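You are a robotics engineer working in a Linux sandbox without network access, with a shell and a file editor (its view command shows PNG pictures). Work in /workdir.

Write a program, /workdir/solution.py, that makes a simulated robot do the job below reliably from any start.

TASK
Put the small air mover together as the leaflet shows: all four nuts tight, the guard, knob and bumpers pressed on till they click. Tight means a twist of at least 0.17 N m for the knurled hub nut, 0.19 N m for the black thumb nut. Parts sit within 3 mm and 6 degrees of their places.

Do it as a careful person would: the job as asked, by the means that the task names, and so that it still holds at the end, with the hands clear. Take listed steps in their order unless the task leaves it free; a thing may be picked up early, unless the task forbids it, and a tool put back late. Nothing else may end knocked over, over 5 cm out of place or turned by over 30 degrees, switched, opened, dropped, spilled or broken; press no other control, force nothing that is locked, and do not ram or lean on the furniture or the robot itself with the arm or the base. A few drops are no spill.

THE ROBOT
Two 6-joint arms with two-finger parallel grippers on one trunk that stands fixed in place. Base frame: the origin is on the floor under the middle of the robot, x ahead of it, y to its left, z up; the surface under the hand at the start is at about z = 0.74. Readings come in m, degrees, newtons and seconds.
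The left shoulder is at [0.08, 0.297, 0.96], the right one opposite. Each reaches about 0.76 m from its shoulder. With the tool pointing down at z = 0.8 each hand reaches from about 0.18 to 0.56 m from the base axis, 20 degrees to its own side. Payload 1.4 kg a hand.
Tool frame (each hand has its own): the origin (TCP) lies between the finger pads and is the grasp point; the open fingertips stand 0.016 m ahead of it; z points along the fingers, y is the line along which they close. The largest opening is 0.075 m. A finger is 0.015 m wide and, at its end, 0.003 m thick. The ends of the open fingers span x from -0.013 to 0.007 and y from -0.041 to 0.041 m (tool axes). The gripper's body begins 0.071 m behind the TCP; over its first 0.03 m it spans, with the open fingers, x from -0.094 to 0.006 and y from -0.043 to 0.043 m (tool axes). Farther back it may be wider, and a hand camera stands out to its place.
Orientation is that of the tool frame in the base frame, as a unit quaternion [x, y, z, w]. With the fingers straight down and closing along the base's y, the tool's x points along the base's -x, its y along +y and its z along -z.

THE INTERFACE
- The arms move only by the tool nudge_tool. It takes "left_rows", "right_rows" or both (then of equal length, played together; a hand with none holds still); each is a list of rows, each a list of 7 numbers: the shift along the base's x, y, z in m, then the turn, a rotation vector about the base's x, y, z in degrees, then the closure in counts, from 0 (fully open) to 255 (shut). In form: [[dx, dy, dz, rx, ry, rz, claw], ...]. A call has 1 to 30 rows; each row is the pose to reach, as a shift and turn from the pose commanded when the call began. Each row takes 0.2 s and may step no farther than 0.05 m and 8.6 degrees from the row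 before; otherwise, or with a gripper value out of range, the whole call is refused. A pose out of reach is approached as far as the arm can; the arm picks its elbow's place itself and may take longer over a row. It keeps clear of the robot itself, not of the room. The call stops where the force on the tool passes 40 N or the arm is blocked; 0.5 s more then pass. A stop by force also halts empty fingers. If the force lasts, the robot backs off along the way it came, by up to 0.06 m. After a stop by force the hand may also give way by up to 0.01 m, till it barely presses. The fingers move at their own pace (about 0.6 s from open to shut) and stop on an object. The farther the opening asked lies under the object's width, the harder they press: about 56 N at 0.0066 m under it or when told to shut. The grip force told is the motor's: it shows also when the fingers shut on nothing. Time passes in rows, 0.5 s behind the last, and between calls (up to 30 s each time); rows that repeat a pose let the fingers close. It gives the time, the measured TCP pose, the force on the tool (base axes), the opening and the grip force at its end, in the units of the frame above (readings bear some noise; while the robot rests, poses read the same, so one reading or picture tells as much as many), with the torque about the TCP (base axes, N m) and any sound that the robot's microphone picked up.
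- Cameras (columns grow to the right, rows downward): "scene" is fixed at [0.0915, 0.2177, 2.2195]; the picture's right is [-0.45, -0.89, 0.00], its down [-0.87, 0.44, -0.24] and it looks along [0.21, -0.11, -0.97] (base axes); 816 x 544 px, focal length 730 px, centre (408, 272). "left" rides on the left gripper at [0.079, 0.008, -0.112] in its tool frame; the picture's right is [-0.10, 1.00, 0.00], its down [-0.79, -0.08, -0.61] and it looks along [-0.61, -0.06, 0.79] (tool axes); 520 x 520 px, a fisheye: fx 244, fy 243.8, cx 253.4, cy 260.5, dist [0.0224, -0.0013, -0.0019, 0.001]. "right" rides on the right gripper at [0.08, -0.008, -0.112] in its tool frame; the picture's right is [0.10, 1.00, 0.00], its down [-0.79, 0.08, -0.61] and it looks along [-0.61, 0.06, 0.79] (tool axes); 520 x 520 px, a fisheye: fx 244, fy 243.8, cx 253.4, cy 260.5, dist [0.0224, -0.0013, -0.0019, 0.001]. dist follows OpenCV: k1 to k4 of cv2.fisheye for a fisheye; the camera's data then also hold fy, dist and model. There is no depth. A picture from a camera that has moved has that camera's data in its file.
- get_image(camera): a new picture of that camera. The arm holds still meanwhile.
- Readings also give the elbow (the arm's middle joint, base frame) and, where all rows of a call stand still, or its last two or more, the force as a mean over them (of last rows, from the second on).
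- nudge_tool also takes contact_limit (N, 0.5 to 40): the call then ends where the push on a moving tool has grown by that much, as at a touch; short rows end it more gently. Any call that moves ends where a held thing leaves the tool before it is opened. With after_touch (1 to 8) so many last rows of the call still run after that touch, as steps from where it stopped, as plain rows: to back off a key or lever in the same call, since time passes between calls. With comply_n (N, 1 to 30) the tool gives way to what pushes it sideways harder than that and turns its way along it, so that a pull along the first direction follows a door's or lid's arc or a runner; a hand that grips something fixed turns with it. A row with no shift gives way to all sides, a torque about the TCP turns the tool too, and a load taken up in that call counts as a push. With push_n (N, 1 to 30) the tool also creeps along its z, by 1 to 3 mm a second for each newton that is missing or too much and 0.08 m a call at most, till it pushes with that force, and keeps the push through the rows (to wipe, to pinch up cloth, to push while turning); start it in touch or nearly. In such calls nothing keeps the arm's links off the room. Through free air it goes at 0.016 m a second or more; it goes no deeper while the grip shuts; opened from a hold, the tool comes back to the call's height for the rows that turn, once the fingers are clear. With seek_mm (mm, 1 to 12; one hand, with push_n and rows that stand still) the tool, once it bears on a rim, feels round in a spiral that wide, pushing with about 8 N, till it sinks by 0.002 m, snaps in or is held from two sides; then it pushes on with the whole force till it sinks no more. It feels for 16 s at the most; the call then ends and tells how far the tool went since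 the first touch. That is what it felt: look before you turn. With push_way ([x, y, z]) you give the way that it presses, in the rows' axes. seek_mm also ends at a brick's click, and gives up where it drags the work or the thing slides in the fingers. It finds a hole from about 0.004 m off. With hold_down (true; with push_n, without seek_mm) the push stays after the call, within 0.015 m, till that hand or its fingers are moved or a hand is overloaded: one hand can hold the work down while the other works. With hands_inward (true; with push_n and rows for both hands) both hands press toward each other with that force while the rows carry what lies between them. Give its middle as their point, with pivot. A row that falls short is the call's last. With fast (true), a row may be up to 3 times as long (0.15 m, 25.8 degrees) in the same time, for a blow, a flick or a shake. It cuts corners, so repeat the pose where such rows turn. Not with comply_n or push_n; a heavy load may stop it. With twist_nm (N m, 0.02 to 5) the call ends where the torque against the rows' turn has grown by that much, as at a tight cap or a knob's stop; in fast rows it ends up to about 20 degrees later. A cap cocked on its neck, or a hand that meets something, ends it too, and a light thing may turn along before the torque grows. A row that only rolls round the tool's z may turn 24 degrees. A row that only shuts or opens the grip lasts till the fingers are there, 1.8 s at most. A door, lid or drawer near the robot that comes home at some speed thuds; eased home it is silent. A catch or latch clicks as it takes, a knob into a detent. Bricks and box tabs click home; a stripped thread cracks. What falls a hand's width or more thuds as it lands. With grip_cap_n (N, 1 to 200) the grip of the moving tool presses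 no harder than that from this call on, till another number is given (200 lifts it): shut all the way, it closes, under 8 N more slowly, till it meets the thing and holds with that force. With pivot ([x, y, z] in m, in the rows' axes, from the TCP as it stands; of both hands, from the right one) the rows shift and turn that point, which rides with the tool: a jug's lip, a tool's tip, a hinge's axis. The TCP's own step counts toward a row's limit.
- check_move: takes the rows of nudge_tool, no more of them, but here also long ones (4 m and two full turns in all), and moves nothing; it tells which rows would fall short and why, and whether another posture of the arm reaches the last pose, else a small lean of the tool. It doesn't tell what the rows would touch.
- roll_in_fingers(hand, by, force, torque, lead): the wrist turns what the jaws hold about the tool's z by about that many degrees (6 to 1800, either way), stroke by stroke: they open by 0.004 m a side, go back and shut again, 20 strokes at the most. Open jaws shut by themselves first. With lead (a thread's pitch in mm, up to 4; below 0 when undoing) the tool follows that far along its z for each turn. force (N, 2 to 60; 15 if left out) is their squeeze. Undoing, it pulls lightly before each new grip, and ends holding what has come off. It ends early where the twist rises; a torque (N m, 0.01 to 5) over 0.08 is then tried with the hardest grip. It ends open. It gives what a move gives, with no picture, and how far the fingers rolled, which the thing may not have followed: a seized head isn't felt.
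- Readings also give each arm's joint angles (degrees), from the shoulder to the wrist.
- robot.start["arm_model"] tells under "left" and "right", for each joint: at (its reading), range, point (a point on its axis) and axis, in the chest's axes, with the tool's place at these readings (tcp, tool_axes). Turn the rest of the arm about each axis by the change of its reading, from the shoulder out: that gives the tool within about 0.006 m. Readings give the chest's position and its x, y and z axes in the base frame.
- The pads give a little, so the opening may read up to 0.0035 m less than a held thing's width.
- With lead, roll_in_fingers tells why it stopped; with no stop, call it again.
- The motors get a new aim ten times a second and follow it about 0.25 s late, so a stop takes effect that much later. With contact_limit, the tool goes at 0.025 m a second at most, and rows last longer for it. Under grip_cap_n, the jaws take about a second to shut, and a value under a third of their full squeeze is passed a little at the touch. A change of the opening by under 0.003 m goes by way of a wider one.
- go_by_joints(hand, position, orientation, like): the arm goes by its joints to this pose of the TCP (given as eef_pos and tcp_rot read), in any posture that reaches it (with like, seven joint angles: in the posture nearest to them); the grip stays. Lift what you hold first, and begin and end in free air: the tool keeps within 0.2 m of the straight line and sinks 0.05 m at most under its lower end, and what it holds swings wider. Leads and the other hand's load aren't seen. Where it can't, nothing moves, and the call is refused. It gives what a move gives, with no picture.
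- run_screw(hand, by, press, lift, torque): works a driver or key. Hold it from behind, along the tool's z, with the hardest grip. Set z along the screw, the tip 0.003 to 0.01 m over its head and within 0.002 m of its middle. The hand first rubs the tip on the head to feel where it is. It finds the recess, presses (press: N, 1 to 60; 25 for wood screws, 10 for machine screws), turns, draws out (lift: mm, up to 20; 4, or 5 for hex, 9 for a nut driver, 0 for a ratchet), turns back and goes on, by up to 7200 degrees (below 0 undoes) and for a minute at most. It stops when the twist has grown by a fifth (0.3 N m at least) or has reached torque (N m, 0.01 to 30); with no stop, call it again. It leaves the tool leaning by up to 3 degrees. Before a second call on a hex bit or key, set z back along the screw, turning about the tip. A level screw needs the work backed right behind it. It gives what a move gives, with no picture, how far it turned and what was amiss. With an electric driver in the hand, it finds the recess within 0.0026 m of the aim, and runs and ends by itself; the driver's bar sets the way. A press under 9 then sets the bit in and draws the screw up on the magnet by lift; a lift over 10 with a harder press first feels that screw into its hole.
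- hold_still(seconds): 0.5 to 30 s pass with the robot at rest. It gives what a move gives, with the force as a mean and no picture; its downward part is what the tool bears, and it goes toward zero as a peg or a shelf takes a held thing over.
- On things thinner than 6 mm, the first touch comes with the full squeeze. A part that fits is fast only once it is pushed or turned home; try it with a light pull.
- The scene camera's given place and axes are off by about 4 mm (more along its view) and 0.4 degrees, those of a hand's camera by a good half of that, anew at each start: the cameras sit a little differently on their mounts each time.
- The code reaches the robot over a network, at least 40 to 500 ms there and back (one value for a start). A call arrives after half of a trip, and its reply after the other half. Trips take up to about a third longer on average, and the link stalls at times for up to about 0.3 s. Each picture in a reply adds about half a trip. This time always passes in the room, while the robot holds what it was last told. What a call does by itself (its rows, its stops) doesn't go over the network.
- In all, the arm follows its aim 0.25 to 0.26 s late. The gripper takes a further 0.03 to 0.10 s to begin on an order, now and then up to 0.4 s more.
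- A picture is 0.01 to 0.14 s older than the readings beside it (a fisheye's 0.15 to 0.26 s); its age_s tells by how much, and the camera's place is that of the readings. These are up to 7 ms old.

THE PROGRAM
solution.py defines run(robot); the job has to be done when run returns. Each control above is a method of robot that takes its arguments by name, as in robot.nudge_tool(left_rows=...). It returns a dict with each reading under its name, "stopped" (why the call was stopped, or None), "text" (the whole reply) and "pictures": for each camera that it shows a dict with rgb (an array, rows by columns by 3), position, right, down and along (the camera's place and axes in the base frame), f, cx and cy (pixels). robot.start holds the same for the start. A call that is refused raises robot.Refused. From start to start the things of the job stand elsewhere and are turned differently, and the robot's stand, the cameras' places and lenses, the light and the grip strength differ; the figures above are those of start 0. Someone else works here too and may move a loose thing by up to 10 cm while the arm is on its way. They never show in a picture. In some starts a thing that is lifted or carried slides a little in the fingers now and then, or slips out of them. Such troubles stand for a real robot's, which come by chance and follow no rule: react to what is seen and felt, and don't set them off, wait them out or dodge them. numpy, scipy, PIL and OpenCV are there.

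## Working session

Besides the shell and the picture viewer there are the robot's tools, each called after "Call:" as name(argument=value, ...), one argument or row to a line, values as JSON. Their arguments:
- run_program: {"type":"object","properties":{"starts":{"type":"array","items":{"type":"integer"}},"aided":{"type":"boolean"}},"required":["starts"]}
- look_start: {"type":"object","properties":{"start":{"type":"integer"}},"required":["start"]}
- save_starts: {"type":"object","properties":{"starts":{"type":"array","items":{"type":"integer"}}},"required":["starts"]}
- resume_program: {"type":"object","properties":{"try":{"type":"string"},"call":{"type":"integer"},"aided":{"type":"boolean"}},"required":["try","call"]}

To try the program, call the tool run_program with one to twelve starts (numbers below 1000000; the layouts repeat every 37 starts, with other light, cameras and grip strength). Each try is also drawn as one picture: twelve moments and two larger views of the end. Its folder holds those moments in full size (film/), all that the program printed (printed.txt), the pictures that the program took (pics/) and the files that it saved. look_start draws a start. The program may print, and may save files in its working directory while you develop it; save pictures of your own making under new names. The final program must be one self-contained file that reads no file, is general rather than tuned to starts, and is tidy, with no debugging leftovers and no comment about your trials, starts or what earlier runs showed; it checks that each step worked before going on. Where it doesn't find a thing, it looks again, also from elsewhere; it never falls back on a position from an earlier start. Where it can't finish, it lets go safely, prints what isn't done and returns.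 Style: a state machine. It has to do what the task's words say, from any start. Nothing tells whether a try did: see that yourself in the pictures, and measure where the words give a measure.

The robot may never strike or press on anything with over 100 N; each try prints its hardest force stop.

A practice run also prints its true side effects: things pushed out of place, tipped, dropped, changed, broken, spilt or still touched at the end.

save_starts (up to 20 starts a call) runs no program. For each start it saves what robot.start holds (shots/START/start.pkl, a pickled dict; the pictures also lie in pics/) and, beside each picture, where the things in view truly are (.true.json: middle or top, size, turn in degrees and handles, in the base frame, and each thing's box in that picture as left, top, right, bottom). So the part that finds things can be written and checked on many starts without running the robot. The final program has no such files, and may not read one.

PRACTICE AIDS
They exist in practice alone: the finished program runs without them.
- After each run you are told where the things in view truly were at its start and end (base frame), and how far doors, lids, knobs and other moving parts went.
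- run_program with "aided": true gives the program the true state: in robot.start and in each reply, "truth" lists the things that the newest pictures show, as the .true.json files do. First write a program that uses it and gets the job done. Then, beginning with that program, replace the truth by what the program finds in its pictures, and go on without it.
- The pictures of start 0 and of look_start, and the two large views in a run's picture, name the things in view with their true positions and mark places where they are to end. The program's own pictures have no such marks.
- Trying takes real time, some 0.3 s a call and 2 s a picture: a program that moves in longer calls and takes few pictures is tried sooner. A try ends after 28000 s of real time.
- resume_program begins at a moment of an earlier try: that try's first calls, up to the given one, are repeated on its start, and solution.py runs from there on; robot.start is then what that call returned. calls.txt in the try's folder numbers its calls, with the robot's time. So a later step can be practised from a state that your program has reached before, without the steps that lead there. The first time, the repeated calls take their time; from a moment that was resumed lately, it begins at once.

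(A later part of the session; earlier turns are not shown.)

```bash
cd /workdir; cat src/c_vision.py src/d_arm.py
```

```text
# ---------------------------------------------------------------- pictures

class Picture:
    """A fisheye picture, with its colours taken relative to the table top."""

    def __init__(self, data):
        self.focal = np.array([data['f'], data['fy']])
        self.centre = np.array([data['cx'], data['cy']])
        self.bend = np.r_[np.array(data['dist'])[::-1], 1]
        u, _, v = np.linalg.svd(np.array([data['right'], data['down'], data['along']]).T)
        self.told = frame(u @ v, data['position'])
        self.rgb = data['rgb'].astype(np.float32)
        height, width = self.rgb.shape[:2]
        self.valid = cv2.circle(np.zeros((height, width), np.uint8), (width // 2, height // 2), 275, 1, -1)
        self.valid[:3] = self.valid[-3:] = self.valid[:, :3] = self.valid[:, -3:] = 0
        self.pose, self.colour, self.mask = None, None, None

    def project(self, points):
        local = (points - self.pose[:3, 3]) @ self.pose[:3, :3]
        r = norm(local[..., :2]) + 1e-12
        angle = np.arctan2(r, local[..., 2])
        return self.centre + self.focal * local[..., :2] * (angle * np.polyval(self.bend, angle ** 2) / r)[..., None]

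    def rays(self, pixels):
        flat = (pixels - self.centre) / self.focal
        angle = r = norm(flat) + 1e-12
        for _ in range(4):
            angle = r / np.polyval(self.bend, angle ** 2)
        return np.c_[flat * (np.sin(angle) / r)[:, None], np.cos(angle)] @ self.pose[:3, :3].T

    def sample(self, image, pixels):
        grid = pixels.astype(np.float32).reshape(len(pixels), -1, 2)
        values = cv2.remap(image, grid, None, cv2.INTER_LINEAR)
        return values.reshape(pixels.shape[:-1] + image.shape[2:])

    def cast(self, bodies, rays):
        """For each ray the depth, the index of the body met (-1: the table) and its colour."""
        eye = self.pose[:3, 3]
        depth = np.minimum((TABLE - eye[2]) / np.minimum(rays[:, 2], -1e-3), FAR - 1)
        who, colour = np.full(len(rays), -1), np.ones((len(rays), 3))
        for k, body in enumerate(bodies):
            T = body.pose
            origin, local = (eye - T[:3, 3]) @ T[:3, :3], rays @ T[:3, :3]
            to_middle = body.shape.middle - origin
            near = np.flatnonzero(to_middle @ to_middle - np.maximum(local @ to_middle, 0) ** 2 < body.shape.radius ** 2)
            if len(near):
                t, paint = body.shape.cast(origin[None], local[near], body.held and body.shape.radius < 0.025)
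                first = t < depth[near]
                depth[near[first]], who[near[first]], colour[near[first]] = t[first], k, paint[first]
        return depth, who, colour

    def uncovered(self, bodies):
        """A quarter-size mask of the pixels that none of these bodies covers."""
        key = [id(b) for b in bodies]
        if self.mask is None or self.mask[0] != key:
            mask = self.valid[::4, ::4].copy()
            mask[rows, columns] = self.cast(bodies, self.rays(np.c_[columns, rows] * 4))[1] < 0
            self.mask = key, cv2.erode(mask, np.ones((3, 3)))
        return self.mask[1]

    def balance(self, bodies, fallback):
        """Finds the table's colour among the pixels that should show bare table, and returns it."""
        pixels = np.argwhere(self.valid[::8, ::8])[:, ::-1] * 8
        rays = self.rays(pixels)
        depth, who, _ = self.cast(bodies, rays)
        x, y, _ = (self.pose[:3, 3] + rays * depth[:, None]).T
        seen = self.rgb[pixels[:, 1], pixels[:, 0]][(who < 0) & (x > 0.36) & (x < 0.68) & (np.abs(y) < 0.55)]
        grey = fallback
        if len(seen) > 60:
            logs = np.log(seen + 4)
            marks = np.c_[(logs - logs.mean(1, keepdims=True)) / 0.03, logs.mean(1) / 0.25]
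            alike = norm(marks[::4, None] - marks) < 1
            grey = np.median(seen[alike[alike.sum(1).argmax()]], 0)
        self.colour = (self.rgb / grey).astype(np.float32)
        return grey

    def edges(self, body, bodies):
        """The body's edge points that should show, their pixels and normals, and the colour step across them."""
        T, eye = body.pose, self.pose[:3, 3]
        points, tangents = body.shape.edges((eye - T[:3, 3]) @ T[:3, :3])
        points, tangents = carried(T, points), tangents @ T[:3, :3].T
        pixels = self.project(points)
        keep = self.sample(self.valid, pixels) > 0
        points, tangents, pixels = points[keep], tangents[keep], pixels[keep]
        along = (self.project(points + 1e-4 * tangents) - pixels) / 1e-4
        normals = along[:, ::-1] * [-1, 1] / (norm(along)[:, None] + 1e-12)
        probes = np.vstack([pixels + k * normals for k in (0.15, -0.15, 1, -1)])
        depth, _, colour = self.cast(bodies, self.rays(probes))
        depth, colour, distance = depth.reshape(4, -1), colour.reshape(4, -1, 3), norm(points - eye)
        step = colour[2] - colour[3]
        keep = ((depth[:2].min(0) > distance - 4 * MM) & (depth[:2].max(0) > distance - 0.8 * MM)
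                & (np.abs(step).max(1) > 0.15) & (np.abs(step - colour[0] + colour[1]).max(1) < 0.05)
                & (norm(along) * distance / self.focal[0] > 0.25))
        return points[keep], pixels[keep], normals[keep], step[keep]

    def peaks(self, pixels, normals, step, reach, shiny=False):
        """Where along each normal the picture has a colour step like the expected one, and how clearly."""
        offsets = np.arange(-reach - 1, reach + 1.01, 0.5)
        wanted = step - 0.8 * step.mean(1, keepdims=True)
        line = pixels[:, None] + offsets[:, None] * normals[:, None]
        beside = normals[:, None, ::-1] * [0.8, -0.8]
        colours = sum(self.sample(self.colour, line + k * beside) for k in (-1, 0, 1)) / 3
        slope = np.einsum('nsc,nc->ns', colours[:, 2:] - colours[:, :-2], wanted) / (step * wanted).sum(1)[:, None]
        either_way = shiny & (np.ptp(step, axis=1) < 0.2)
        slope = np.where(either_way[:, None], np.abs(slope), slope) * self.sample(self.valid, line[:, 1:-1])
        left, middle, right = slope[:, :-2], slope[:, 1:-1], slope[:, 2:]
        top = (middle >= left) & (middle > right) & (middle > 0.05)
        where = offsets[2:-2] + top * 0.25 * (left - right) / np.where(top, left - 2 * middle + right, -1)
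        return where, top * np.minimum(middle / 0.2, 1)

    def slopes(self, points, pixels, normals, origin):
        """How far the pixels move along their normals for a shift and a turn (about the origin) of the points."""
        g = np.stack([((self.project(points + 1e-5 * e) - pixels) * normals).sum(1) / 1e-5 for e in np.eye(3)], 1)
        return np.c_[g, np.cross(points - origin, g)]


def matched(where, strength, expected, blur):
    """The peak that each edge point most likely belongs to, and the trust in that."""
    weight = strength * np.exp(-0.5 * ((where - expected[:, None]) / blur) ** 2)
    total = weight.sum(1)
    return (weight * where).sum(1) / (total + 1e-9), total / (total + 0.15)


# ---------------------------------------------------------------- what is believed about the world

def spread(shift, turns):
    """A covariance from the deviations of a shift (mm) and a turn (degrees)."""
    return np.diag(np.r_[np.broadcast_to(shift, 3) * MM, np.broadcast_to(turns, 3) * DEG] ** 2)


class Body:
    """A part, a camera or the fingers: placed relative to a parent (or the room), with six error states."""

    def __init__(self, kind, shape, parent, local):
        self.kind, self.shape, self.parent, self.local = kind, shape, parent, local
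        self.slot, self.seen = None, False
        self.match, self.shown = 0.0, 0

    @property
    def pose(self):
        return self.local if self.parent is None else self.parent.pose @ self.local

    @property
    def place(self):
        return self.pose[:3, 3]

    @property
    def held(self):
        return isinstance(self.parent, Arm)

    @property
    def root(self):
        """The thing on the table, or in a hand, that this one sits on."""
        return self.parent.root if isinstance(self.parent, Body) else self

    def distance(self, points):
        """How far these points of the room lie from the body, up to 0.03 m."""
        T, room = self.pose, np.full(points.shape[:-1], 0.03)
        near = (np.abs(points - carried(T, self.shape.middle[None])[0]) < self.shape.radius + 0.03).all(-1)
        if near.any():
            room[near] = self.shape.distance((points[near] - T[:3, 3]) @ T[:3, :3])
        return room

    def model_error(self, eye):
        """What a fit cannot tell, as the model is not exact: above all, how far away a small thing is."""
        depth = np.r_[self.place - eye, 0, 0, 0] * 0.25 * MM / self.shape.radius
        return spread(0.25, 0.2) + np.outer(depth, depth)

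    def sensitivity(self):
        return np.eye(6) if self.parent is None else both(self.parent.pose[:3, :3])

    def correct(self, step):
        self.local = nudged(self.local, step)


class Belief:
    """A Kalman filter over the error states of the arms and all bodies, updated by fitting edges."""

    WIDE = ((16, (8, 6, 4, 3)), (8, (3, 2, 1.5)), (4, (1.5, 1, 0.8)), (3, (0.8, 0.8)))
    NARROW = ((7, (3, 2, 1.5)), (3, (1.2, 0.8, 0.8)))

    def __init__(self):
        self.nodes, self.P = [], np.zeros((0, 0))

    def add(self, node, covariance):
        n, k = len(self.P), len(covariance)
        node.slot = slice(n, n + k)
        self.P = np.pad(self.P, (0, k))
        self.P[node.slot, node.slot] = covariance
        self.nodes.append(node)
        return node

    def reset(self, body, parent, pose, covariance):
        body.parent, body.local = parent, pose if parent is None else inverse(parent.pose) @ pose
        self.P[body.slot] = self.P[:, body.slot] = 0
        self.P[body.slot, body.slot] = covariance

    def saved(self):
        return self.P.copy(), [dict(vars(node)) for node in self.nodes]

    def restore(self, saved):
        self.P = saved[0].copy()
        for node, values in zip(self.nodes, saved[1]):
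            vars(node).update(values)

    def loosen(self, body, covariance):
        self.P[body.slot, body.slot] += covariance

    def motion(self, node, point):
        """How the node shifts at that point, and turns, with each error state."""
        H = np.zeros((6, len(self.P)))
        while node is not None:
            H[:, node.slot] += lever(point - node.pose[:3, 3]) @ node.sensitivity()
            node = node.parent
        return H

    def correct(self, step):
        for node in self.nodes:
            if step[node.slot].any():
                node.correct(step[node.slot])

    def fit(self, picture, camera, subjects, bodies, schedule, hopeless=0.0, start=None):
        """Moves all estimates so that the subjects' edges meet the picture's; all bodies may hide them."""
        done, P = np.zeros(len(self.P)) if start is None else start, self.P
        self.correct(done)
        for reach, blurs in schedule:
            picture.pose = camera.pose
            terms = []
            for body in subjects:
                points, pixels, normals, step = picture.edges(body, bodies)
                body.shown = len(points) if len(points) >= 6 else 0
                if body.shown:
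                    terms.append((body, picture.slopes(points, pixels, normals, body.place),
                                  *picture.peaks(pixels, normals, step, reach, body.shape.shiny)))
            if not terms:
                break
            eye = self.motion(camera, camera.place)
            H = np.vstack([self.motion(b, b.place) - lever(b.place - camera.place) @ eye for b, *_ in terms])
            S = H @ self.P @ H.T + linalg.block_diag(*[b.model_error(camera.place) for b, *_ in terms])
            here = H @ done
            move, information, pull = np.zeros(len(H)), np.zeros_like(S), np.zeros(len(H))
            for blur in np.repeat(blurs, 3):
                for k, (body, J, where, strength) in enumerate(terms):
                    own = slice(6 * k, 6 * k + 6)
                    found, trust = matched(where, strength, J @ move[own], blur)
                    weighted = J.T * trust / (2 * blur * blur)
                    information[own, own], pull[own], body.match = weighted @ J, weighted @ found, trust.mean()
                gain = inverse(np.eye(len(S)) + information @ S)
                force = gain @ (pull + information @ here)
                move = S @ force - here
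            total = self.P @ H.T @ force
            self.correct(total - done)
            done, P = total, self.P - self.P @ H.T @ gain @ information @ H @ self.P
            if joint_match(subjects)[0] < hopeless:
                break
        picture.pose = camera.pose
        self.P = (P + P.T) / 2


def joint_match(bodies):
    """The share of these bodies' edge points that the last fit found, and their number."""
    shown = sum(b.shown for b in bodies)
    return sum(b.match * b.shown for b in bodies) / max(shown, 1), shown


# ---------------------------------------------------------------- the arms

class Trouble(Exception):
    """A step did not work out; the message says how."""


class Arm:
    """One arm: its readings, the correction from them to the true pose, and its moves.

    Error states: six joint offsets, three sags, a shift of the whole arm, and a drift that changes as it moves.
    """

    DRIFT = spread(0.9, 0.22)
    LAG = np.array([0.0, 0.25, 0.08, 0.48, 0.42, 0.5]) * DEG
    OPENING = 0.075

    def __init__(self, robot, belief, name):
        self.robot, self.belief, self.name = robot, belief, name
        self.side = 1 if name == 'left' else -1
        self.root = ROOTS[name]
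        self.parent, self.slot, self.held, self.reply = None, None, None, robot.start
        self.errors = np.zeros(18)
        self.read = self.aim = self.told_pose()
        self.lead = np.zeros(6)
        self.pose, self.claw, self.clicks, self.grey = self.read, 0, 0, np.full(3, 150.0)
        mixing = np.eye(18)
        mixing[9:12, :6] = -self.jacobian()[:3]
        sizes = np.r_[np.array([0.6, 0.9, 0.9, 3, 2, 1.5, 0.7, 0.7, 0.7]) * DEG, [6 * MM] * 3]
        belief.add(self, mixing @ np.diag(np.r_[sizes ** 2, np.diag(self.DRIFT)]) @ mixing.T)
        self.mount = inverse(self.read) @ Picture(robot.start['pictures'][name]).told
        self.camera = belief.add(Body('camera', None, self, self.mount), spread(2.2, 0.3))
        self.fingers = belief.add(Body('fingers', None, self, np.eye(4)), spread(0.1, 0.05))

    def told(self, key):
        return np.array(self.reply[f'{self.name}_{key}'])

    def told_pose(self):
        return frame(Rotation.from_quat(self.told('tcp_rot')).as_matrix(), self.told('eef_pos'))

    @property
    def gap(self):
        return float(self.told('finger_gap'))

    @property
    def aimed_gap(self):
        return self.OPENING * (1 - self.claw / 255)

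    @property
    def gripping(self):
        """Whether something keeps the jaws from shutting as far as they were told to."""
        return self.gap > self.aimed_gap + 0.002

    @staticmethod
    def sag(q):
        """How the three sags enter the joints."""
        M = np.zeros(q.shape + (3,))
        total = np.cumsum(q[..., 1:4], -1)
        M[..., 1, 0], M[..., 2, 1], M[..., 3, 2] = np.moveaxis(np.sin(total), -1, 0)
        return M

    def offsets(self, q):
        return self.errors[:6] + self.sag(q) @ self.errors[6:9]

    def true_at(self, q):
        T = tool_at(self.root, q + self.offsets(q))
        return frame(turn(self.errors[15:]) @ T[..., :3, :3], T[..., :3, 3] + self.errors[9:12] + self.errors[12:15])

    def joints(self, pose):
        """The joint readings at which the tool truly has this pose."""
        T = frame(turn(-self.errors[15:]) @ pose[..., :3, :3], pose[..., :3, 3] - self.errors[9:12] - self.errors[12:15])
        q = joints_for(self.root, T)
        return q - self.offsets(q - self.offsets(q))

    def reading_for(self, pose):
        return tool_at(self.root, self.joints(pose))

    def jacobian(self):
        q = joints_for(self.root, self.read)
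        q = q + self.offsets(q)
        return difference(tool_at(self.root, q + 1e-5 * np.eye(6)), tool_at(self.root, q)).T / 1e-5

    def sensitivity(self):
        J = self.jacobian()
        return np.hstack([J, J @ self.sag(joints_for(self.root, self.read)), np.eye(6, 3), np.eye(6)])

    def correct(self, step):
        self.errors = self.errors + step
        self.pose = self.true_at(joints_for(self.root, self.read))

    def update(self, read):
        """Takes a new reading; the farther the arm went, the less is known of its drift."""
        step = difference(read, self.read)
        kept = np.exp(-(norm(step[:3]) + 0.15 * norm(step[3:])) / 0.12)
        drift = slice(self.slot.start + 12, self.slot.stop)
        self.belief.P[drift] *= kept
        self.belief.P[:, drift] *= kept
        self.belief.P[drift, drift] += (1 - kept ** 2) * self.DRIFT
        self.read = read
        self.correct(np.r_[np.zeros(12), (kept - 1) * self.errors[12:]])

    def call(self, control, **arguments):
        self.reply = getattr(self.robot, control)(**arguments)
        self.update(self.told_pose())
        self.clicks += 'snap' in self.reply['text'] or 'click' in self.reply['text']
        return self.reply

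    def picture(self):
        picture = Picture(self.robot.get_image(camera=self.name)['pictures'][self.name])
        self.update(picture.told @ inverse(self.mount))
        self.fingers.shape = gripper_shape(self.gap)
        picture.pose = self.camera.pose
        return picture

    def play(self, aims, rest=0, **options):
        """Runs through these readings, one a row. Returns why it was stopped, if it was.

        Each joint is commanded ahead by as much as its friction holds it back.
        """
        aims = list(aims) + [aims[-1]] * rest
        for first in range(0, len(aims), 30):
            part = aims[first:first + 30]
            q, leads = joints_for(self.root, np.array([self.aim] + part)), [self.lead]
            for step in np.diff(q, axis=0):
                leads.append(np.clip(leads[-1] + 4 * step, -self.LAG, self.LAG))
            commands = tool_at(self.root, q + leads)
            rows = np.c_[difference(commands[1:], commands[0]) / np.repeat([1, DEG], 3), np.full(len(part), self.claw)]
            stopped = self.call('nudge_tool', **{f'{self.name}_rows': rows.tolist()}, **options)['stopped']
            if stopped:
                self.aim, self.lead = self.read, np.zeros(6)
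                return stopped
            self.aim, self.lead = part[-1], leads[-1]
        return None

    def rebase(self, share=1.0):
        """In free air: takes the reading for what the command stands for, so that the next move makes up the rest."""
        self.aim = nudged(self.aim, share * difference(self.read, self.aim))

    def ease(self):
        """In touch: takes the push off the hand."""
        self.play(self.paced([self.read], 0.01))

    def paced(self, aims, speed):
        """Rows along these readings, at most so many metres a row, eased at both ends."""
        aims = [self.aim] + list(aims)
        steps = np.array([difference(b, a) for a, b in zip(aims, aims[1:])])
        rows = np.maximum(norm(steps[:, :3]) / speed, norm(steps[:, 3:]) / min(6.5 * DEG, 4 * speed)) + 1e-6
        ends = np.r_[0, np.cumsum(rows)]
        count = int(np.ceil(ends[-1]))
        pace = np.ones(1) if ends[-1] < 0.5 else np.r_[0.5, np.ones(count - 1), 0.5]
        marks = np.interp(np.cumsum(pace) / pace.sum() * ends[-1], ends, np.arange(len(aims)))
        index = np.minimum(marks.astype(int), len(steps) - 1)
        return [nudged(aims[k], steps[k] * (mark - k)) for k, mark in zip(index, marks)]

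    def move(self, *poses, speed=0.03, rest=0, **options):
        """Goes through these true poses in straight lines."""
        return self.play(self.paced([self.reading_for(p) for p in poses], speed), rest, **options)

    def shift(self, offset, speed=0.02, rest=0, **options):
        return self.play(self.paced([shifted(self.aim, offset)], speed), rest, **options)

    def steer(self, *poses, speed=0.008):
        """A move from free air that is to end exactly."""
        self.rebase()
        return self.move(*poses, speed=speed, rest=1)

    def open_to(self, gap):
        self.claw = int(np.clip(round(255 * (1 - gap / self.OPENING)), 0, 255))

    def grip(self, gap, **options):
        self.open_to(gap)
        self.play([self.aim], **options)

    def post(self, swing, reach, height, tilt, heading):
        """A pose over the table; a hand that holds something keeps its tilt."""
        x, y = self.root[:2] + polar(reach, swing * self.side)
        tilt = np.arccos(min(-self.pose[2, 2], 1)) if self.held else tilt * DEG
        return frame(pointing((swing + heading) * self.side * DEG, tilt), [x, y, height])

    def outline(self):
        """Points on the hand and on what it holds, in the tool's frame."""
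        points = gripper_points(max(self.gap, self.aimed_gap))
        if self.held is None:
            return points
        own = self.held.shape.points
        return np.r_[points, carried(self.held.local, own[::1 + len(own) // 300])]
```

```bash
cd /workdir; cat src/e_find.py src/f_world.py
```

```text
# ---------------------------------------------------------------- finding things in a picture

# The paint that gives each thing away, and the height and radius (mm) of the blob that it makes.
BLOBS = {'lower': ('orange', 22, 85), 'upper': ('orange', 35, 85), 'impeller': ('white', 28, 25),
         'guard': ('black', 6, 54), 'stand': ('wood', 12, 22), 'capacitor': ('green', 20, 16),
         'knob': ('yellow', 10, 14), 'hub nut': ('brass', 7, 12), 'mount': ('blue', 7, 10),
         'nut': ('black', 8, 13), 'motor': ('copper', 22, 12), 'bumper': ('grey', 6, 11)}
# The turn after which a thing looks and fits the same again; round things are not listed.
PERIOD = {'lower': 360 * DEG, 'upper': 360 * DEG, 'knob': 360 * DEG, 'motor': 120 * DEG,
          'grille': 180 * DEG, 'stand': 180 * DEG}


def tints(colour):
    """Hue and saturation as three channels that sum to nought, plus a little of the brightness."""
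    grey = colour.mean(-1, keepdims=True) + 0.12
    return ((colour + 0.12) / grey - 1 + 0.2 * np.log(grey / 1.12)).astype(np.float32)


def saturation(tint):
    return norm(tint - tint.mean(-1, keepdims=True))


class Chart:
    """A picture laid onto a level plane, without the things already known: it suggests where a thing may be."""

    def __init__(self, picture, bodies, kind, raised):
        paint, height, radius = BLOBS[kind]
        self.picture, self.paint = picture, paint
        self.cell = np.clip(radius / 5, 2.5, 6) * MM
        self.radius = radius * MM / self.cell
        eye = picture.pose[:3, 3]
        x, y = np.arange(0.16, 0.86, self.cell), eye[1] + np.arange(-0.4, 0.4, self.cell)
        self.points = np.stack(np.meshgrid(x, y, [TABLE + (height + raised) * MM], indexing='ij'), -1)[:, :, 0]
        pixels = picture.project(self.points)
        self.open = picture.sample(picture.uncovered(bodies), pixels / 4) * (norm(self.points - eye) < 0.46)
        self.tint = tints(picture.sample(picture.colour, pixels))
        self.bare = (saturation(self.tint) < 0.07) & (np.abs(self.tint.mean(-1)) < 0.15)

    def blurred(self, values, width):
        weights = self.open.astype(np.float32)
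        blur = lambda image: cv2.GaussianBlur(image.astype(np.float32), (0, 0), width * self.radius)
        return blur(values * weights) / (blur(weights) + 0.02)

    def ringed(self, values, radius, waves=0):
        """The mean of the values on a ring round each cell, weighted by so many waves along the ring."""
        size = int(radius / self.cell) + 3
        x, y = np.mgrid[-size:size + 1, -size:size + 1] * self.cell
        ring = np.exp(1j * waves * np.arctan2(y, x)) * (np.abs(np.hypot(x, y) - radius) < 4.5 * MM)
        return signal.fftconvolve(values * self.open, ring / np.abs(ring).sum(), 'same')

    def spokes(self):
        """How clearly the motor's twelve copper bars stand round each cell; the phase tells how they are turned."""
        return self.ringed(np.clip(self.tint[..., 0] - self.tint[..., 2], -0.1, 0.3), 16.5 * MM, 12)

    def rims(self):
        """How clearly the impeller's bright rim runs round each cell."""
        grey = self.tint.mean(-1)
        return self.ringed(np.clip(grey - self.blurred(grey, 0.4), -0.04, 0.04), 61 * MM).real

    def stains(self):
        """How much the paint stands out at each cell from bare table round it."""
        wanted = tints(np.mean(PAINT[self.paint], 0))
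        wanted = wanted if saturation(wanted) > 0.1 else np.full(3, -0.1)
        along = self.tint @ wanted / norm(wanted)
        like = np.clip(along - 0.8 * norm(self.tint - along[..., None] * wanted / norm(wanted)), -0.1, None)
        like = np.minimum(like, 1.3 * norm(wanted) + 0.1)
        score = (self.blurred(like, 0.55) - self.blurred(like, 1.6)) * np.minimum(self.blurred(self.bare, 2), 0.35)
        return score * (cv2.GaussianBlur(self.open.astype(np.float32), (0, 0), 0.55 * self.radius) > 0.55)

    def blobs(self, count):
        """The cells where the thing most likely is."""
        if self.paint == 'copper':
            score = np.abs(self.spokes()) / 3
        else:
            score = self.rims() / 2 if self.paint == 'white' else self.stains()
        in_reach = np.min([norm((self.points - root)[..., :2]) for root in ROOTS.values()], 0) < 0.735
        cells = np.argwhere((score == ndimage.maximum_filter(score, int(2 * self.radius))) & (score > 0.005) & in_reach)
        return cells[np.argsort(-score[tuple(cells.T)])[:count]]

    def best_shift(self, group, cell):
        """Slides a drawing of the group round this cell; returns how well it fits at best, and the shift."""
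        size, slack = int(1.9 * self.radius), int(0.7 * self.radius)
        window = np.stack(np.meshgrid(*[np.arange(-size, size + 1)] * 2, [0], indexing='ij'), -1)[:, :, 0]
        rays = (self.points[tuple(cell)] + window * self.cell - self.picture.pose[:3, 3]).reshape(-1, 3)
        drawn = tints(self.picture.cast(group, rays / norm(rays)[:, None])[2]).reshape(window.shape)
        around = lambda image: cv2.getRectSubPix(
            image.astype(np.float32), (2 * (size + slack) + 1,) * 2, (float(cell[1]), float(cell[0])))
        seen = [around(self.tint[..., k] * self.open) for k in range(3)] + [around(self.open)]
        weights = [2 * drawn[..., k] for k in range(3)] + [-norm(drawn) ** 2]
        gain = sum(cv2.matchTemplate(a, np.ascontiguousarray(b), cv2.TM_CCORR) for a, b in zip(seen, weights))
        return gain.max(), np.r_[np.array(np.unravel_index(gain.argmax(), gain.shape)) - slack, 0] * self.cell

    def guesses(self, group, cell):
        """Poses in which the group's first thing may stand at this blob."""
        thing, before = group[0], group[0].local
        spot = upright(*self.points[tuple(cell)][:2], TABLE)
        if thing.kind not in PERIOD or thing.kind == 'knob':
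            return [spot]
        if thing.kind == 'motor':
            return spot @ upright(0, 0, 0, np.angle(self.spokes()[tuple(cell)]) / 12 + np.arange(4) * 30 * DEG)
        tried = []
        for yaw in np.arange(0, PERIOD[thing.kind] - DEG, 20 * DEG):
            thing.local = spot @ upright(0, 0, 0, yaw)
            gain, shift = self.best_shift(group, cell)
            if gain > 0:
                tried.append((gain, shifted(thing.local, shift)))
        thing.local = before
        return [pose for _, pose in sorted(tried, key=lambda t: -t[0])[:3]]


def colour_errors(picture, group, bodies):
    """How far the group's hue and its brightness, against the table beside it, are from the model's."""
    corners = picture.project(np.vstack([carried(b.pose, b.shape.points) for b in group]))
    low, high = corners.min(0), corners.max(0)
    pixels = np.stack(np.meshgrid(*np.linspace(1.4 * low - 0.4 * high, 1.4 * high - 0.4 * low, 28).T), -1).reshape(-1, 2)
    pixels = pixels[picture.sample(picture.valid, pixels) > 0]
    if len(pixels) < 50:
        return np.full(2, np.inf)
    _, who, drawn = picture.cast(bodies, picture.rays(pixels))
    seen = picture.sample(picture.colour, pixels)
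    own = np.isin(who, [bodies.index(b) for b in group])
    table = (who < 0) & (saturation(tints(seen)) < 0.12)
    if own.sum() < 30 or table.sum() < 30:
        return np.full(2, np.inf)
    off = np.median(tints(seen[own] / np.median(seen[table], 0)) - tints(drawn[own]), 0)
    return np.array([saturation(off), abs(off.mean()) / 0.2])


def pointer_turn(picture, knob, bodies):
    """How far the dark line on the knob is turned from the model's y axis, if it shows clearly."""
    radii, across = np.arange(4.5, 11.6, 0.5), np.arange(-3, 3.1, 0.25)

    def pixels(angles, sideways):
        points = np.stack(np.broadcast_arrays(-sideways, radii[:, None], 17.6), -1).reshape(-1, 3) * MM
        return picture.project(carried(knob.pose @ frame(about(2, angles), np.zeros(3)), points))

    angles = np.arange(-180, 180, 3) * DEG
    fan = pixels(angles, np.zeros(1))
    clear = picture.cast(bodies, picture.rays(fan.reshape(-1, 2)))[1] == bodies.index(knob)
    light = picture.sample(picture.colour, fan)[..., :2].mean(-1)
    dark = np.median(1 - light / (ndimage.median_filter(light, (23, 1), mode='wrap') + 0.05), 1)
    dark = ndimage.gaussian_filter1d(dark, 1.3, mode='wrap')
    lead = dark.max() - np.roll(dark, -dark.argmax())[10:-10].max()
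    if lead < 0.05 or (clear * picture.sample(picture.valid, fan).ravel()).mean() < 0.85:
        return None
    angle = angles[dark.argmax()]
    for _ in range(2):
        light = picture.sample(picture.colour, pixels(angle, across))[:, :2].mean(1).reshape(len(radii), -1)
        dark = np.maximum(1 - light / (np.linspace(light[:, 0], light[:, -1], len(across)).T + 1e-3), 0) ** 2
        middles = dark @ across / (dark.sum(1) + 1e-9)
        angle += np.polyfit(np.r_[0, radii], np.r_[0, middles], 1, w=np.r_[0.25, np.ones(len(radii))])[0]
    return angle

# ---------------------------------------------------------------- the table and what stands on it

STAND_FRONT, STAND_TOP = 0.165, 0.905
# Places for a hand: the arm's swing outward (degrees), its reach, its height, and the tool's tilt and turn (degrees).
PARKING = (40, 0.27, 0.96, 10, 0)
LOOKOUTS = [(-50, 0.36, 0.92, 10, 0), (-40, 0.52, 0.92, 25, 0), (-15, 0.58, 0.92, 25, 0), (15, 0.52, 0.92, 20, 0),
            (-5, 0.34, 0.92, 10, 0), (35, 0.36, 0.92, 10, 0)]
MORE_LOOKOUTS = [(swing, reach, 0.9, tilt, 30 * side) for side in (1, -1)
                 for reach, tilt, swings in ((0.28, 0, (-60, -20, 20)), (0.43, 10, (25, -5, -30, -50)), (0.56, 30, (-30, -5, 15)))
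                 for swing in swings]


def flat(shift, yaw):
    """The covariance of something that stands on a level seat."""
    return spread([shift, shift, 0.15], [0.1, 0.1, yaw])


class World:
    """The arms and the things: looking at them, finding them, and moving among them.

    A thing that is not where it should be counts as unseen, but stays an obstacle until it is found again.
    The tool poses in which the present step has failed are kept, so that it is tried another way.
    """

    # The share of its edges that a thing must show to count as there: in plain view, and under a held part.
    SURE, HIDDEN = 0.42, 0.25

    def __init__(self, robot):
        self.belief = Belief()
        self.arms = [Arm(robot, self.belief, name) for name in ('left', 'right')]
        self.things = [self.belief.add(Body(kind, SHAPES[kind], None, upright(-FAR, 0, TABLE)), flat(1, 1))
                       for kind in [*BLOBS, 'grille'] for _ in range(3 if kind in ('mount', 'nut', 'bumper') else 1)]
        stand = self.first('stand')
        self.belief.reset(self.first('grille'), stand, shifted(stand.pose, 5 * MM * UP), spread(0.7, 1))
        self.bounds = np.array([[0.45, 0.0], [0.45, 0.0]])
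        self.failures = []

    def first(self, kind):
        return next(thing for thing in self.things if thing.kind == kind)

    def group(self, thing):
        """The thing with all that sits on it."""
        return [thing] + [b for b in self.things if b.root is thing and b is not thing]

    def scene(self, arm):
        return [arm.fingers] + [b for b in self.things if b.root.seen]

    def unseen(self):
        return [b for b in self.things if b.parent is None and not b.seen]

    def widen_bounds(self):
        """The table is known to reach at least as far as things have been seen standing on it."""
        points = [carried(b.pose, b.shape.footprint())[:, :2] for b in self.things if b.parent is None and b.seen]
        points = np.vstack([self.bounds] + points)
        self.bounds = np.array([points.min(0), points.max(0)])

    def calibrate(self, arm, picture):
        """Finds how the camera sits on the hand from the outline of the fingers."""
        saved = self.belief.saved()
        self.belief.fit(picture, arm.camera, [arm.fingers], [arm.fingers], Belief.WIDE)
        if arm.fingers.match > 0.68:
            arm.fingers.seen = True
        else:
            self.belief.restore(saved)

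    def look(self, arm, schedule=Belief.NARROW, enough=SURE):
        """Takes a picture, fits the things in it, and looks in it for those that are missing."""
        picture = arm.picture()
        bodies = self.scene(arm)
        arm.grey = picture.balance(bodies, arm.grey)
        for body in [arm.fingers] + self.things:
            body.match, body.shown = 0.0, 0
        if not arm.fingers.seen:
            self.calibrate(arm, picture)
            if not arm.fingers.seen:
                return picture
        subjects = [b for b in bodies if norm(b.place - arm.camera.place) < 0.35 + 3 * b.shape.radius
                    and b.root.parent in (None, arm)]
        saved = self.belief.saved()
        start = self.best_start(arm, picture, subjects, bodies)
        self.belief.fit(picture, arm.camera, subjects, bodies, schedule, start=start)
        scores = {b: joint_match(self.group(b)) for b in subjects[1:] if b.root is b}
        weak = [b for b, (match, shown) in scores.items() if shown and match < (0.3 if b.parent else enough)]
        if weak:
            self.belief.restore(saved)
            self.belief.fit(picture, arm.camera, [b for b in subjects if b.root not in weak], bodies, schedule, start=start)
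        for thing in weak:
            if thing.parent is None and scores[thing][1] >= 12 + 400 * thing.shape.radius:
                thing.seen = self.regain(arm, picture, thing)
        for kind in BLOBS:
            self.find(arm, picture, [b for b in self.unseen() if b.kind == kind])
        knob = self.first('knob')
        if knob.match > 0.5 and norm(knob.place - arm.camera.place) < 0.3:
            off = pointer_turn(picture, knob, self.scene(arm))
            if off is not None and (knob is not arm.held or abs(off) > 8 * DEG):
                knob.local = knob.local @ upright(0, 0, 0, off)
        return picture

    def look_from(self, arm, post):
        goal = arm.post(*post)
        if joint_room(arm.joints(goal)) > 0:
            self.travel(arm, goal)
            self.look(arm, Belief.WIDE)

    def lose(self, thing):
        self.belief.reset(thing, None, upright(*thing.place[:2], TABLE), flat(30, 30))
        thing.seen = False

    def best_start(self, arm, picture, subjects, bodies):
        """While the camera's bearing is poorly known, tries the fit from several sides of the estimate."""
        H = self.belief.motion(arm.camera, arm.camera.place)[3:]
        variances, axes = np.linalg.eigh(H @ self.belief.P @ H.T)
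        ways = self.belief.P @ H.T @ axes / np.sqrt(variances)
        if variances[-1] < (1.5 * DEG) ** 2 or len(subjects) < 2:
            return None
        saved, tried = self.belief.saved(), []
        for start in [0 * ways[:, 0], *(1.3 * ways[:, 1:].T), *(-1.3 * ways[:, 1:].T)]:
            self.belief.fit(picture, arm.camera, subjects, bodies, Belief.WIDE[:3], start=start)
            tried.append((joint_match(subjects[1:])[0], start))
            self.belief.restore(saved)
        return max(tried, key=lambda t: t[0])[1]

    def regain(self, arm, picture, thing):
        """Tries whether the thing has only been pushed a little."""
        saved = self.belief.saved()
        self.belief.loosen(thing, flat(8, 4))
        self.belief.fit(picture, arm.camera, self.group(thing), self.scene(arm), Belief.WIDE)
        if joint_match(self.group(thing))[0] > 0.5:
            return True
        self.belief.restore(saved)
        return False

    def find(self, arm, picture, missing):
        """Tries the missing things, all of one kind, at the likeliest blobs and keeps those that fit."""
        if not missing:
            return
        covered = self.first('upper').root is missing[0] is self.first('lower')
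        chart = Chart(picture, self.scene(arm), missing[0].kind, 40 * covered)
        for cell in chart.blobs(len(missing) + 2):
            thing = min(missing, key=lambda b: norm(b.place - chart.points[tuple(cell)]))
            saved, best = self.belief.saved(), (0, None)
            for pose in chart.guesses(self.group(thing), cell):
                best = max(best, (self.trial(arm, picture, thing, pose), self.belief.saved()), key=lambda t: t[0])
                self.belief.restore(saved)
            if best[0] > 0:
                self.belief.restore(best[1])
                missing.remove(thing)
            if not missing:
                return

    def trial(self, arm, picture, thing, pose):
        """Fits the thing from this pose on; returns its match, or nought if it does not look right there."""
        self.belief.reset(thing, None, pose, flat(30, 12))
        thing.seen, picture.pose = True, arm.camera.pose
        group, bodies = self.group(thing), self.scene(arm)
        coloured = saturation(tints(np.array(PAINT[BLOBS[thing.kind][0]][1]))) > 0.1
        limits = np.array([0.6, 0.85] if coloured else [0.12, 0.4])
        if (colour_errors(picture, group, bodies) > limits + [0.25, 0.45]).any():
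            return 0
        well_placed = thing.shape.radius < 0.02 or thing.kind == 'motor'
        self.belief.fit(picture, arm.camera, group, bodies, Belief.WIDE[int(well_placed):], 0.5)
        match, shown = joint_match(group)
        if match < 0.7 or shown < 1050 * sum(b.shape.radius for b in group):
            return 0
        return match * (colour_errors(picture, group, bodies) < limits).all()

    def obstacles(self, ignore=None):
        return [b for b in self.things if b is not ignore and not b.held]

    def clearance(self, poses, points, ignore=None):
        """For each tool pose, how far the hand, with these points on it, stays from all things (0.03 m at most)."""
        placed, things = carried(poses, points), self.obstacles(ignore)
        x, _, z = np.moveaxis(placed, -1, 0)
        stand = np.maximum(x - STAND_FRONT, z - STAND_TOP)
        leaflet = max(self.bounds[1, 0], 0.6) + 0.025 + 0.7 * (z - TABLE) - x
        room = np.minimum.reduce([b.distance(placed) for b in things] + [z - TABLE + 8 * MM, stand, leaflet]).min(-1)
        tips = carried(inverse(poses), np.vstack([carried(b.pose, b.shape.tips) for b in things]))[..., None, :]
        beyond = np.maximum(np.maximum(HAND_BOXES[:, 0] - tips, tips - HAND_BOXES[:, 1]), 0)
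        return np.minimum(room, norm(beyond).min((-1, -2)) - 3 * MM)

    def blinded(self, arm, poses, ignore):
        """For each tool pose, whether something stands between the camera and the fingertips."""
        sight = carried(poses, np.outer(np.linspace(0.2, 0.8, 12), arm.mount[:3, 3]))
        return np.min([b.distance(sight) for b in self.obstacles(ignore)], (0, -1)) < 0

    def route(self, arm, goal):
        """Joint readings along a free way to the goal: straight up, over on an arc, and straight down."""
        points, best = arm.outline(), None
        heights = (0, 0.025, 0.05, 0.09, 0.13)
        ends = []
        for pose in (arm.pose, goal):
            q = arm.joints(shifted(pose, np.outer(heights, UP)))
            ends.append(q[:1 + int(np.cumprod(joint_room(q[1:]) > -2 * DEG).sum())])
        s = np.linspace(0, 1, 25)[:, None]
        arc = np.sin(np.pi / 2 * np.minimum(1, 3 * np.minimum(s, 1 - s))) * [0, -DEG, 0, 0, 0, 0]
        at_ends = self.clearance(np.array([arm.pose, goal]), points)
        options = itertools.product(range(len(ends[0])), range(len(ends[1])), (0, 6, 13, 22, 35))
        for i, j, lift in sorted(options, key=lambda o: heights[o[0]] + heights[o[1]] + o[2] / 100):
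            q = ends[0][i] * (1 - s) + ends[1][j] * s + lift * arc
            poses = arm.true_at(q)
            wanted = np.minimum.reduce([np.full(len(q), 0.02),
                                        at_ends[0] - MM + 0.5 * norm(poses[:, :3, 3] - arm.pose[:3, 3]),
                                        at_ends[1] - MM + 0.5 * norm(poses[:, :3, 3] - goal[:3, 3])])
            lack = (wanted - self.clearance(poses, points)).max()
            if best is None or lack < best[0]:
                best = lack, np.r_[ends[0][1:i + 1], q[1:], ends[1][:j][::-1]]
            if lack <= 0:
                break
        if best[0] > 0.012:
            raise Trouble('there is no free way for the hand')
        return best[1]

    def travel(self, arm, goal):
        """Takes the hand to the goal through free air, once the other one is out of the way."""
        for other in self.arms:
            if other is not arm:
                self.park(other)
        self.fly(arm, goal)

    def park(self, arm):
        goal = arm.post(*PARKING)
        if norm(arm.pose[:3, 3] - goal[:3, 3]) > 0.04:
            self.fly(arm, goal)

    def fly(self, arm, goal):
        stopped = arm.play(arm.paced(tool_at(arm.root, self.route(arm, goal)), 0.038), 2)
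        arm.rebase(0.5)
        if stopped:
            raise Trouble(f'the {arm.name} arm was stopped on its way')
```

```bash
cd /workdir; cat src/g_plan.py
```

```text
# ---------------------------------------------------------------- seats and holds

# The leaflet's steps: the part, what it goes on, where, the heights (mm) at which it rests and at which it
# first meets its seat, and how it is fastened.
LEAFLET = [
    ('mount', 'lower', PINS, 7, 31.2, None),
    ('motor', 'lower', [O], 21, 31.2, None),
    ('impeller', 'motor', [O], 28, 62.7, None),
    ('hub nut', 'motor', [O], 58, 62.7, 'screw'),
    ('knob', 'lower', [KNOB_SHAFT], 34, 44, 'press'),
    ('capacitor', 'lower', [SOCKET], 16, 32, None),
    ('grille', 'lower', [SLOT], 7, 43, None),
    ('upper', 'lower', [O], 44, 60, None),
    ('nut', 'lower', POSTS, 98, 103.6, 'screw'),
    ('bumper', 'upper', PEGS, 47, 55.3, 'press'),
    ('guard', 'upper', [O], 55, 61, 'press'),
]
# How far each nut runs down its thread, and the thread's pitch.
THREADS = {'hub nut': (7 * MM, 1.05 * MM), 'nut': (6 * MM, 1.0 * MM)}
LIFT, HOVER = 0.025, 0.006


@dataclass(eq=False)
class Seat:
    """A place for a part on another part or, without a base, on the table."""
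    kind: str
    base: Body
    local: np.ndarray
    depth: float = 0.0
    fastening: str = None
    part: Body = None
    attempts: int = 0
    turned: float = 0.0
    done: bool = False

    @property
    def gates(self):
        """The heights over its rest at which the part has to be in line; the upper shell passes the grille first."""
        return (42 * MM, self.depth) if self.kind == 'upper' and self.base else (self.depth,)

    @property
    def pose(self):
        return self.local if self.base is None else self.base.pose @ self.local

    def miss(self, part):
        """How far the part is from this seat, where the two meet: the upper shell at its ears, all else at its foot."""
        mouth = np.array([[0, 0, 44 * MM * (self.kind == 'upper')]])
        return (carried(part.pose, mouth) - carried(self.pose, mouth))[0]

    def skew(self, part):
        """How far the part leans, and how far it is turned, against this seat."""
        yaw = wrapped(yaw_of(part.pose) - yaw_of(self.pose), PERIOD[self.kind]) if self.kind in PERIOD else 0.0
        return norm(part.pose[:3, 2] - self.pose[:3, 2]), yaw


@dataclass
class Grip:
    """How a part is held (mm, degrees): how low the fingertips go, how wide it is there, how much wider the jaws
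    open, how far from its axis they sit, the lines they may close along, and the tool's best tilt."""
    tip: float
    width: float
    slack: float = 14
    radius: float = 0
    lines: range = range(0, 360, 10)
    tilt: float = 0

    @property
    def opening(self):
        return (self.width + self.slack) * MM

    def outline(self):
        """Points on the open hand and, with a margin behind them, on the shut fingers."""
        shut = gripper_points(self.width * MM) - [3 * MM, 0, 0]
        return np.r_[gripper_points(self.opening), shut[(shut[:, 2] < 14 * MM) & (shut[:, 2] > -20 * MM) & (shut[:, 0] < 0)]]


GRIPS = {
    'mount': Grip(3, 20), 'nut': Grip(4, 25), 'hub nut': Grip(3, 24), 'bumper': Grip(6, 20), 'knob': Grip(4, 28),
    'capacitor': Grip(27, 26), 'motor': Grip(36, 7.5), 'impeller': Grip(8, 25.5), 'guard': Grip(14, 24),
    'grille': Grip(56, 4.5, 16, lines=range(0, 360, 180)),
    'upper': Grip(33, 43, 18, 68.5, range(100, 350, 10), 20),
    'lower': Grip(20, 4, 18, 88, range(100, 350, 10), 20),
}
PAD = np.array([0, 0, 9 * MM])
TILTS = np.array([0, 10, 20, 30, 38, 45, 52, 59]) * DEG
LINES = np.arange(0, 360, 10)


def hold_pose(grip, tilt, side, line):
    """The tool's pose in the part's frame, with the jaws closing along this line (degrees)."""
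    tilt, side, line = np.broadcast_arrays(tilt, side, line)
    R = pointing((line + side) * DEG, tilt)
    spot = np.stack([*polar(grip.radius, line), grip.tip + 7 * (np.cos(tilt) + np.sin(tilt))], -1) * MM
    return frame(R, spot - R @ PAD)


def crowding(room):
    return np.where(room > 1.5 * MM, 12 * np.exp(-np.abs(room) / (3 * MM)), np.inf)


@functools.lru_cache(None)
def holds(kind):
    """All holds on a part, by tilt, side and line, and how awkward each is in itself."""
    grip = GRIPS[kind]
    tilt, side, line = np.meshgrid(TILTS, [90, -90] if grip.radius else [90], LINES, indexing='ij')
    poses = hold_pose(grip, tilt, side, line)
    room = SHAPES[kind].distance(carried(poses, gripper_points(grip.opening)).reshape(-1, 3))
    cost = (tilt / DEG - grip.tilt) ** 2 / (20 if grip.tilt else 30) ** 2 + crowding(room.reshape(*tilt.shape, -1).min(-1) + MM)
    return poses, np.where(np.isin(line, grip.lines), cost - cost.min(), np.inf)


def strain(arm, tools, rise):
    """How awkward these tool poses, and those so much above them, are for the arm's joints."""
    q = arm.joints(tools)
    room = np.minimum(joint_room(q), joint_room(arm.joints(shifted(tools, rise * UP))))
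    cost = (q[..., 5] / (110 * DEG)) ** 2 + (42 * DEG / q[..., 2]) ** 4 + 2 * np.exp(-np.abs(room) / (5 * DEG))
    return np.where(room > 0, cost, np.inf)


def tool_costs(world, arm, part, tools, rise):
    """How awkward these tool poses are: for the joints, the hand's room and the camera, or as they have failed."""
    cost = strain(arm, tools, rise)
    usable = np.isfinite(cost)
    if usable.any():
        tools = tools[usable]
        cost[usable] += crowding(world.clearance(tools, GRIPS[part.kind].outline, part))
        cost[usable] += 3 * world.blinded(arm, shifted(tools, (rise - LIFT + HOVER) * UP), part)
        for off in (difference(tools, failed) for failed in world.failures):
            cost[usable] += 4 * np.exp(-norm(off[:, 3:]) / (50 * DEG)) * (norm(off[:, :2]) < 0.03)
    return cost


def hold_costs(world, part, poses, rise, roughly=False):
    """The costs of all holds, by arm, tilt, side and line, for the part standing in these poses."""
    tools, own = holds(part.kind)
    usable = np.isfinite(own)
    tools = poses[..., None, :, :] @ tools[usable]
    table = np.full(poses.shape[:-2] + (2,) + own.shape, np.inf)
    table[..., usable] = own[usable] / 2 + np.stack(
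        [strain(arm, tools, rise) if roughly else tool_costs(world, arm, part, tools, rise) for arm in world.arms], -2)
    return table


def alike(table, kind):
    """For each hold, the cost of the best one that the part's symmetry makes equal to it."""
    steps = round(PERIOD.get(kind, 10 * DEG) / (10 * DEG))
    return np.tile(table.reshape(*table.shape[:-1], -1, steps).min(-2), len(LINES) // steps)


def least(table):
    return table.min((-1, -2, -3, -4))


def pick_cost(world, part):
    return least(hold_costs(world, part, part.pose, LIFT))


# ---------------------------------------------------------------- planning

RELAY_COST = 3.0


@dataclass
class Leg:
    """One hand takes one part, by this hold, to this seat."""
    arm: Arm
    part: Body
    hold: np.ndarray
    seat: Seat
    cost: float

    @property
    def grip(self):
        return GRIPS[self.part.kind]

    @property
    def overlap(self):
        """How far the fingertips go down beside the part."""
        return min(self.part.shape.high[2] - self.grip.tip * MM, 0.03)


def best_leg(world, part, table, seat):
    index = np.unravel_index(table.argmin(), table.shape)
    return Leg(world.arms[index[0]], part, holds(part.kind)[0][index[1:]], seat, table[index])


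def free_poses(world, part, taken=()):
    """Poses in which the part could stand on the table, clear of all else and of these poses of the lower shell."""
    x, y = (np.arange(a, b, 0.035) for a, b in zip(*world.bounds))
    yaws = np.arange(0, PERIOD.get(part.kind, 30 * DEG) - DEG, 30 * DEG)
    poses = np.array([upright(a, b, TABLE, yaw) for a, b, yaw in itertools.product(x, y, yaws)])
    poses = poses[np.min([norm(poses[:, :2, 3] - arm.root[:2]) for arm in world.arms], 0) < 0.6]
    points = carried(poses, part.shape.footprint())
    inside = (points[..., :2] > world.bounds[0] - 5 * MM) & (points[..., :2] < world.bounds[1] + 5 * MM)
    poses, points = poses[inside.all((1, 2))], points[inside.all((1, 2))]
    others = [b for b in world.things if b is not part] + [Body('lower', CASING, None, T) for T in taken]
    room = np.min([b.distance(points).min(1) for b in others], 0)
    return poses[room > (0.012 if part.shape.radius > 0.05 else 0.028)]


def plan_stop(world, part, take, put=None, taken=()):
    """The best leg to a free place on the table from which the part can be taken on; its cost is that of both legs."""
    def totals(there):
        onward = least(there if put is None else there + put)
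        return take + alike(there, part.kind) + onward[..., None, None, None, None] + RELAY_COST

    poses = free_poses(world, part, taken)
    poses = poses[::1 + len(poses) // 200]
    if not len(poses) or not np.isfinite(least(take)):
        return Leg(None, part, None, None, np.inf)
    way = 2 * norm(poses[:, :3, 3] - part.place)
    order = np.argsort(least(totals(hold_costs(world, part, poses, LIFT, True))) + way)
    legs = [best_leg(world, part, totals(hold_costs(world, part, poses[k], LIFT)) + way[k], Seat(part.kind, None, poses[k]))
            for k in order[:8]]
    return min(legs, key=lambda leg: leg.cost)


def plan_leg(world, part, seat):
    """The next leg of the part's way to its seat: straight there, or to a stop where it is gripped anew."""
    take = hold_costs(world, part, part.pose, LIFT)
    grazing = (TILTS[:, None, None] / (26 * DEG)) ** 4
    put = alike(hold_costs(world, part, seat.pose, seat.depth + LIFT), part.kind) + grazing
    leg = best_leg(world, part, take + put, seat)
    if leg.cost > (least(take) + least(put) + RELAY_COST + 0.5) and part.kind != 'grille':
        leg = min(leg, plan_stop(world, part, take, put), key=lambda leg: leg.cost)
    return leg


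def way_between(start, end):
    step = difference(end, start)
    return np.array([nudged(start, share * step) for share in np.linspace(0, 1, 7)])


def in_the_way(world, shell, poses):
    """The things that the shell would meet in these poses, or would stand too close to in the last."""
    points = carried(poses, shell.shape.footprint())
    wanted = np.r_[np.full(len(poses) - 1, 0.008), 0.02]
    rooms = {b: b.distance(points).min(1) for b in world.things if b.parent is None and b is not shell}
    return [b for b, room in rooms.items() if (room < np.minimum(wanted, room[0] - MM)).any()]


@contextlib.contextmanager
def imagined(body, pose, shape):
    before = body.local, body.shape
    body.local, body.shape = pose, shape
    yield
    body.local, body.shape = before


def shut_off(world, shell, pose):
    """The small parts that no hand could get at once the shell stood, closed, in this pose."""
    small = [b for b in world.things if b.parent is None and b.seen and b.shape.radius < 0.032 and b.kind in GRIPS]
    with imagined(shell, pose, CASING):
        return [b for b in small if 0 < b.place[0] - shell.place[0] and norm(b.place - shell.place) < 0.32
                and pick_cost(world, b) > 8]


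def plan_shell(world, seats):
    """The pose of the lower shell in which these seats are easiest to reach, counting the work of getting it there."""
    shell, grille = world.first('lower'), world.first('grille')
    x, y, _ = shell.place
    moves = itertools.product(np.arange(0, -0.22, -0.02), np.arange(-0.1, 0.11, 0.025), np.arange(-120, 121, 15) * DEG)
    poses = np.array([upright(x + dx, y + dy, TABLE, yaw_of(shell.pose) + yaw) for dx, dy, yaw in moves])
    front = carried(poses, shell.shape.footprint())[..., 0].min(1)
    poses = np.r_[[shell.pose], poses[front > world.bounds[0, 0] - 0.01]]
    steps = difference(poses, shell.pose)
    cost = (norm(steps) > 1e-6) * (2.5 + 4 * norm(steps[:, :3]) + norm(steps[:, 3:]) / (60 * DEG))
    for seat in seats:
        spot = (poses @ seat.local)[:, :2, 3]
        side = np.sign(sum(b.place[1] for b in world.things if b.kind == seat.kind and b.root.seen))
        far = np.array([(np.maximum(norm(spot - arm.root[:2]) - 0.42, 0) / 0.13) ** 3 for arm in world.arms])
        cost += (far + [[RELAY_COST / 2 * (arm.side != side)] for arm in world.arms]).min(0)
        cost += 2 * far.min(0) * (seat.fastening == 'screw')
        cost += (np.maximum((0.39 if seat.kind == 'grille' else 0.3) - spot[:, 0], 0) / 0.03) ** 2
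        if seat.kind == 'grille' and grille.root.seen:
            put = alike(hold_costs(world, grille, poses @ seat.local, seat.depth + LIFT, True), 'grille')
            cost += np.minimum(least(hold_costs(world, grille, grille.pose, LIFT) + put), 30)
    best = np.inf, shell.pose
    for k in np.argsort(cost):
        if cost[k] > best[0]:
            break
        blockers = in_the_way(world, shell, way_between(shell.pose, poses[k]))
        total = cost[k] + sum(np.inf if b.kind == 'stand' else 0.7 + 25 * b.shape.radius for b in blockers)
        if total < best[0]:
            stuck = [pick_cost(world, b) > 12 for b in shut_off(world, shell, poses[k])]
            best = min(best, (total + len(stuck) + 10 * sum(stuck), poses[k]), key=lambda t: t[0])
    return best[1]


def plan_drag(world, goal):
    """A hold on the lower shell's wall by which one hand can draw it to the goal, or a good part of the way."""
    shell = world.first('lower')
    way = way_between(shell.pose, goal)
    pull = (goal[:3, 3] - shell.place) @ shell.pose[:3, :3]
    trailing = norm(pull) - np.stack(polar(1, LINES), -1) @ pull[:2]
    tables = hold_costs(world, shell, way, LIFT)
    legs = [best_leg(world, shell, tables[:n + 1].max(0) + tables[0] + 10 * trailing + 1.5 * (6 - n), Seat('lower', None, way[n]))
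            for n in (6, 4, 2)]
    return min(legs, key=lambda leg: leg.cost)


def plan_strokes(world, nut, pose):
    """The arm, the tilt, and the first and last line (degrees) of the longest good stroke on a nut in this pose."""
    table = hold_costs(world, nut, pose, 0.012)[:, :, 0]
    own = holds(nut.kind)[1][:, 0] / 2
    worst, options = table - own, []
    for steps in range(1, 21):
        worst = np.maximum(worst, np.roll(table - own, steps, -1))
        cost = 40 / steps + worst + 2 * own
        arm, tilt, line = np.unravel_index(cost.argmin(), cost.shape)
        options.append((cost.min(), world.arms[arm], TILTS[tilt], LINES[line], LINES[line] - 10 * steps))
    cost, *stroke = min(options, key=lambda option: option[0])
    if not np.isfinite(cost):
        raise Trouble(f'no hand has room to turn the {nut.kind}')
    return stroke
```

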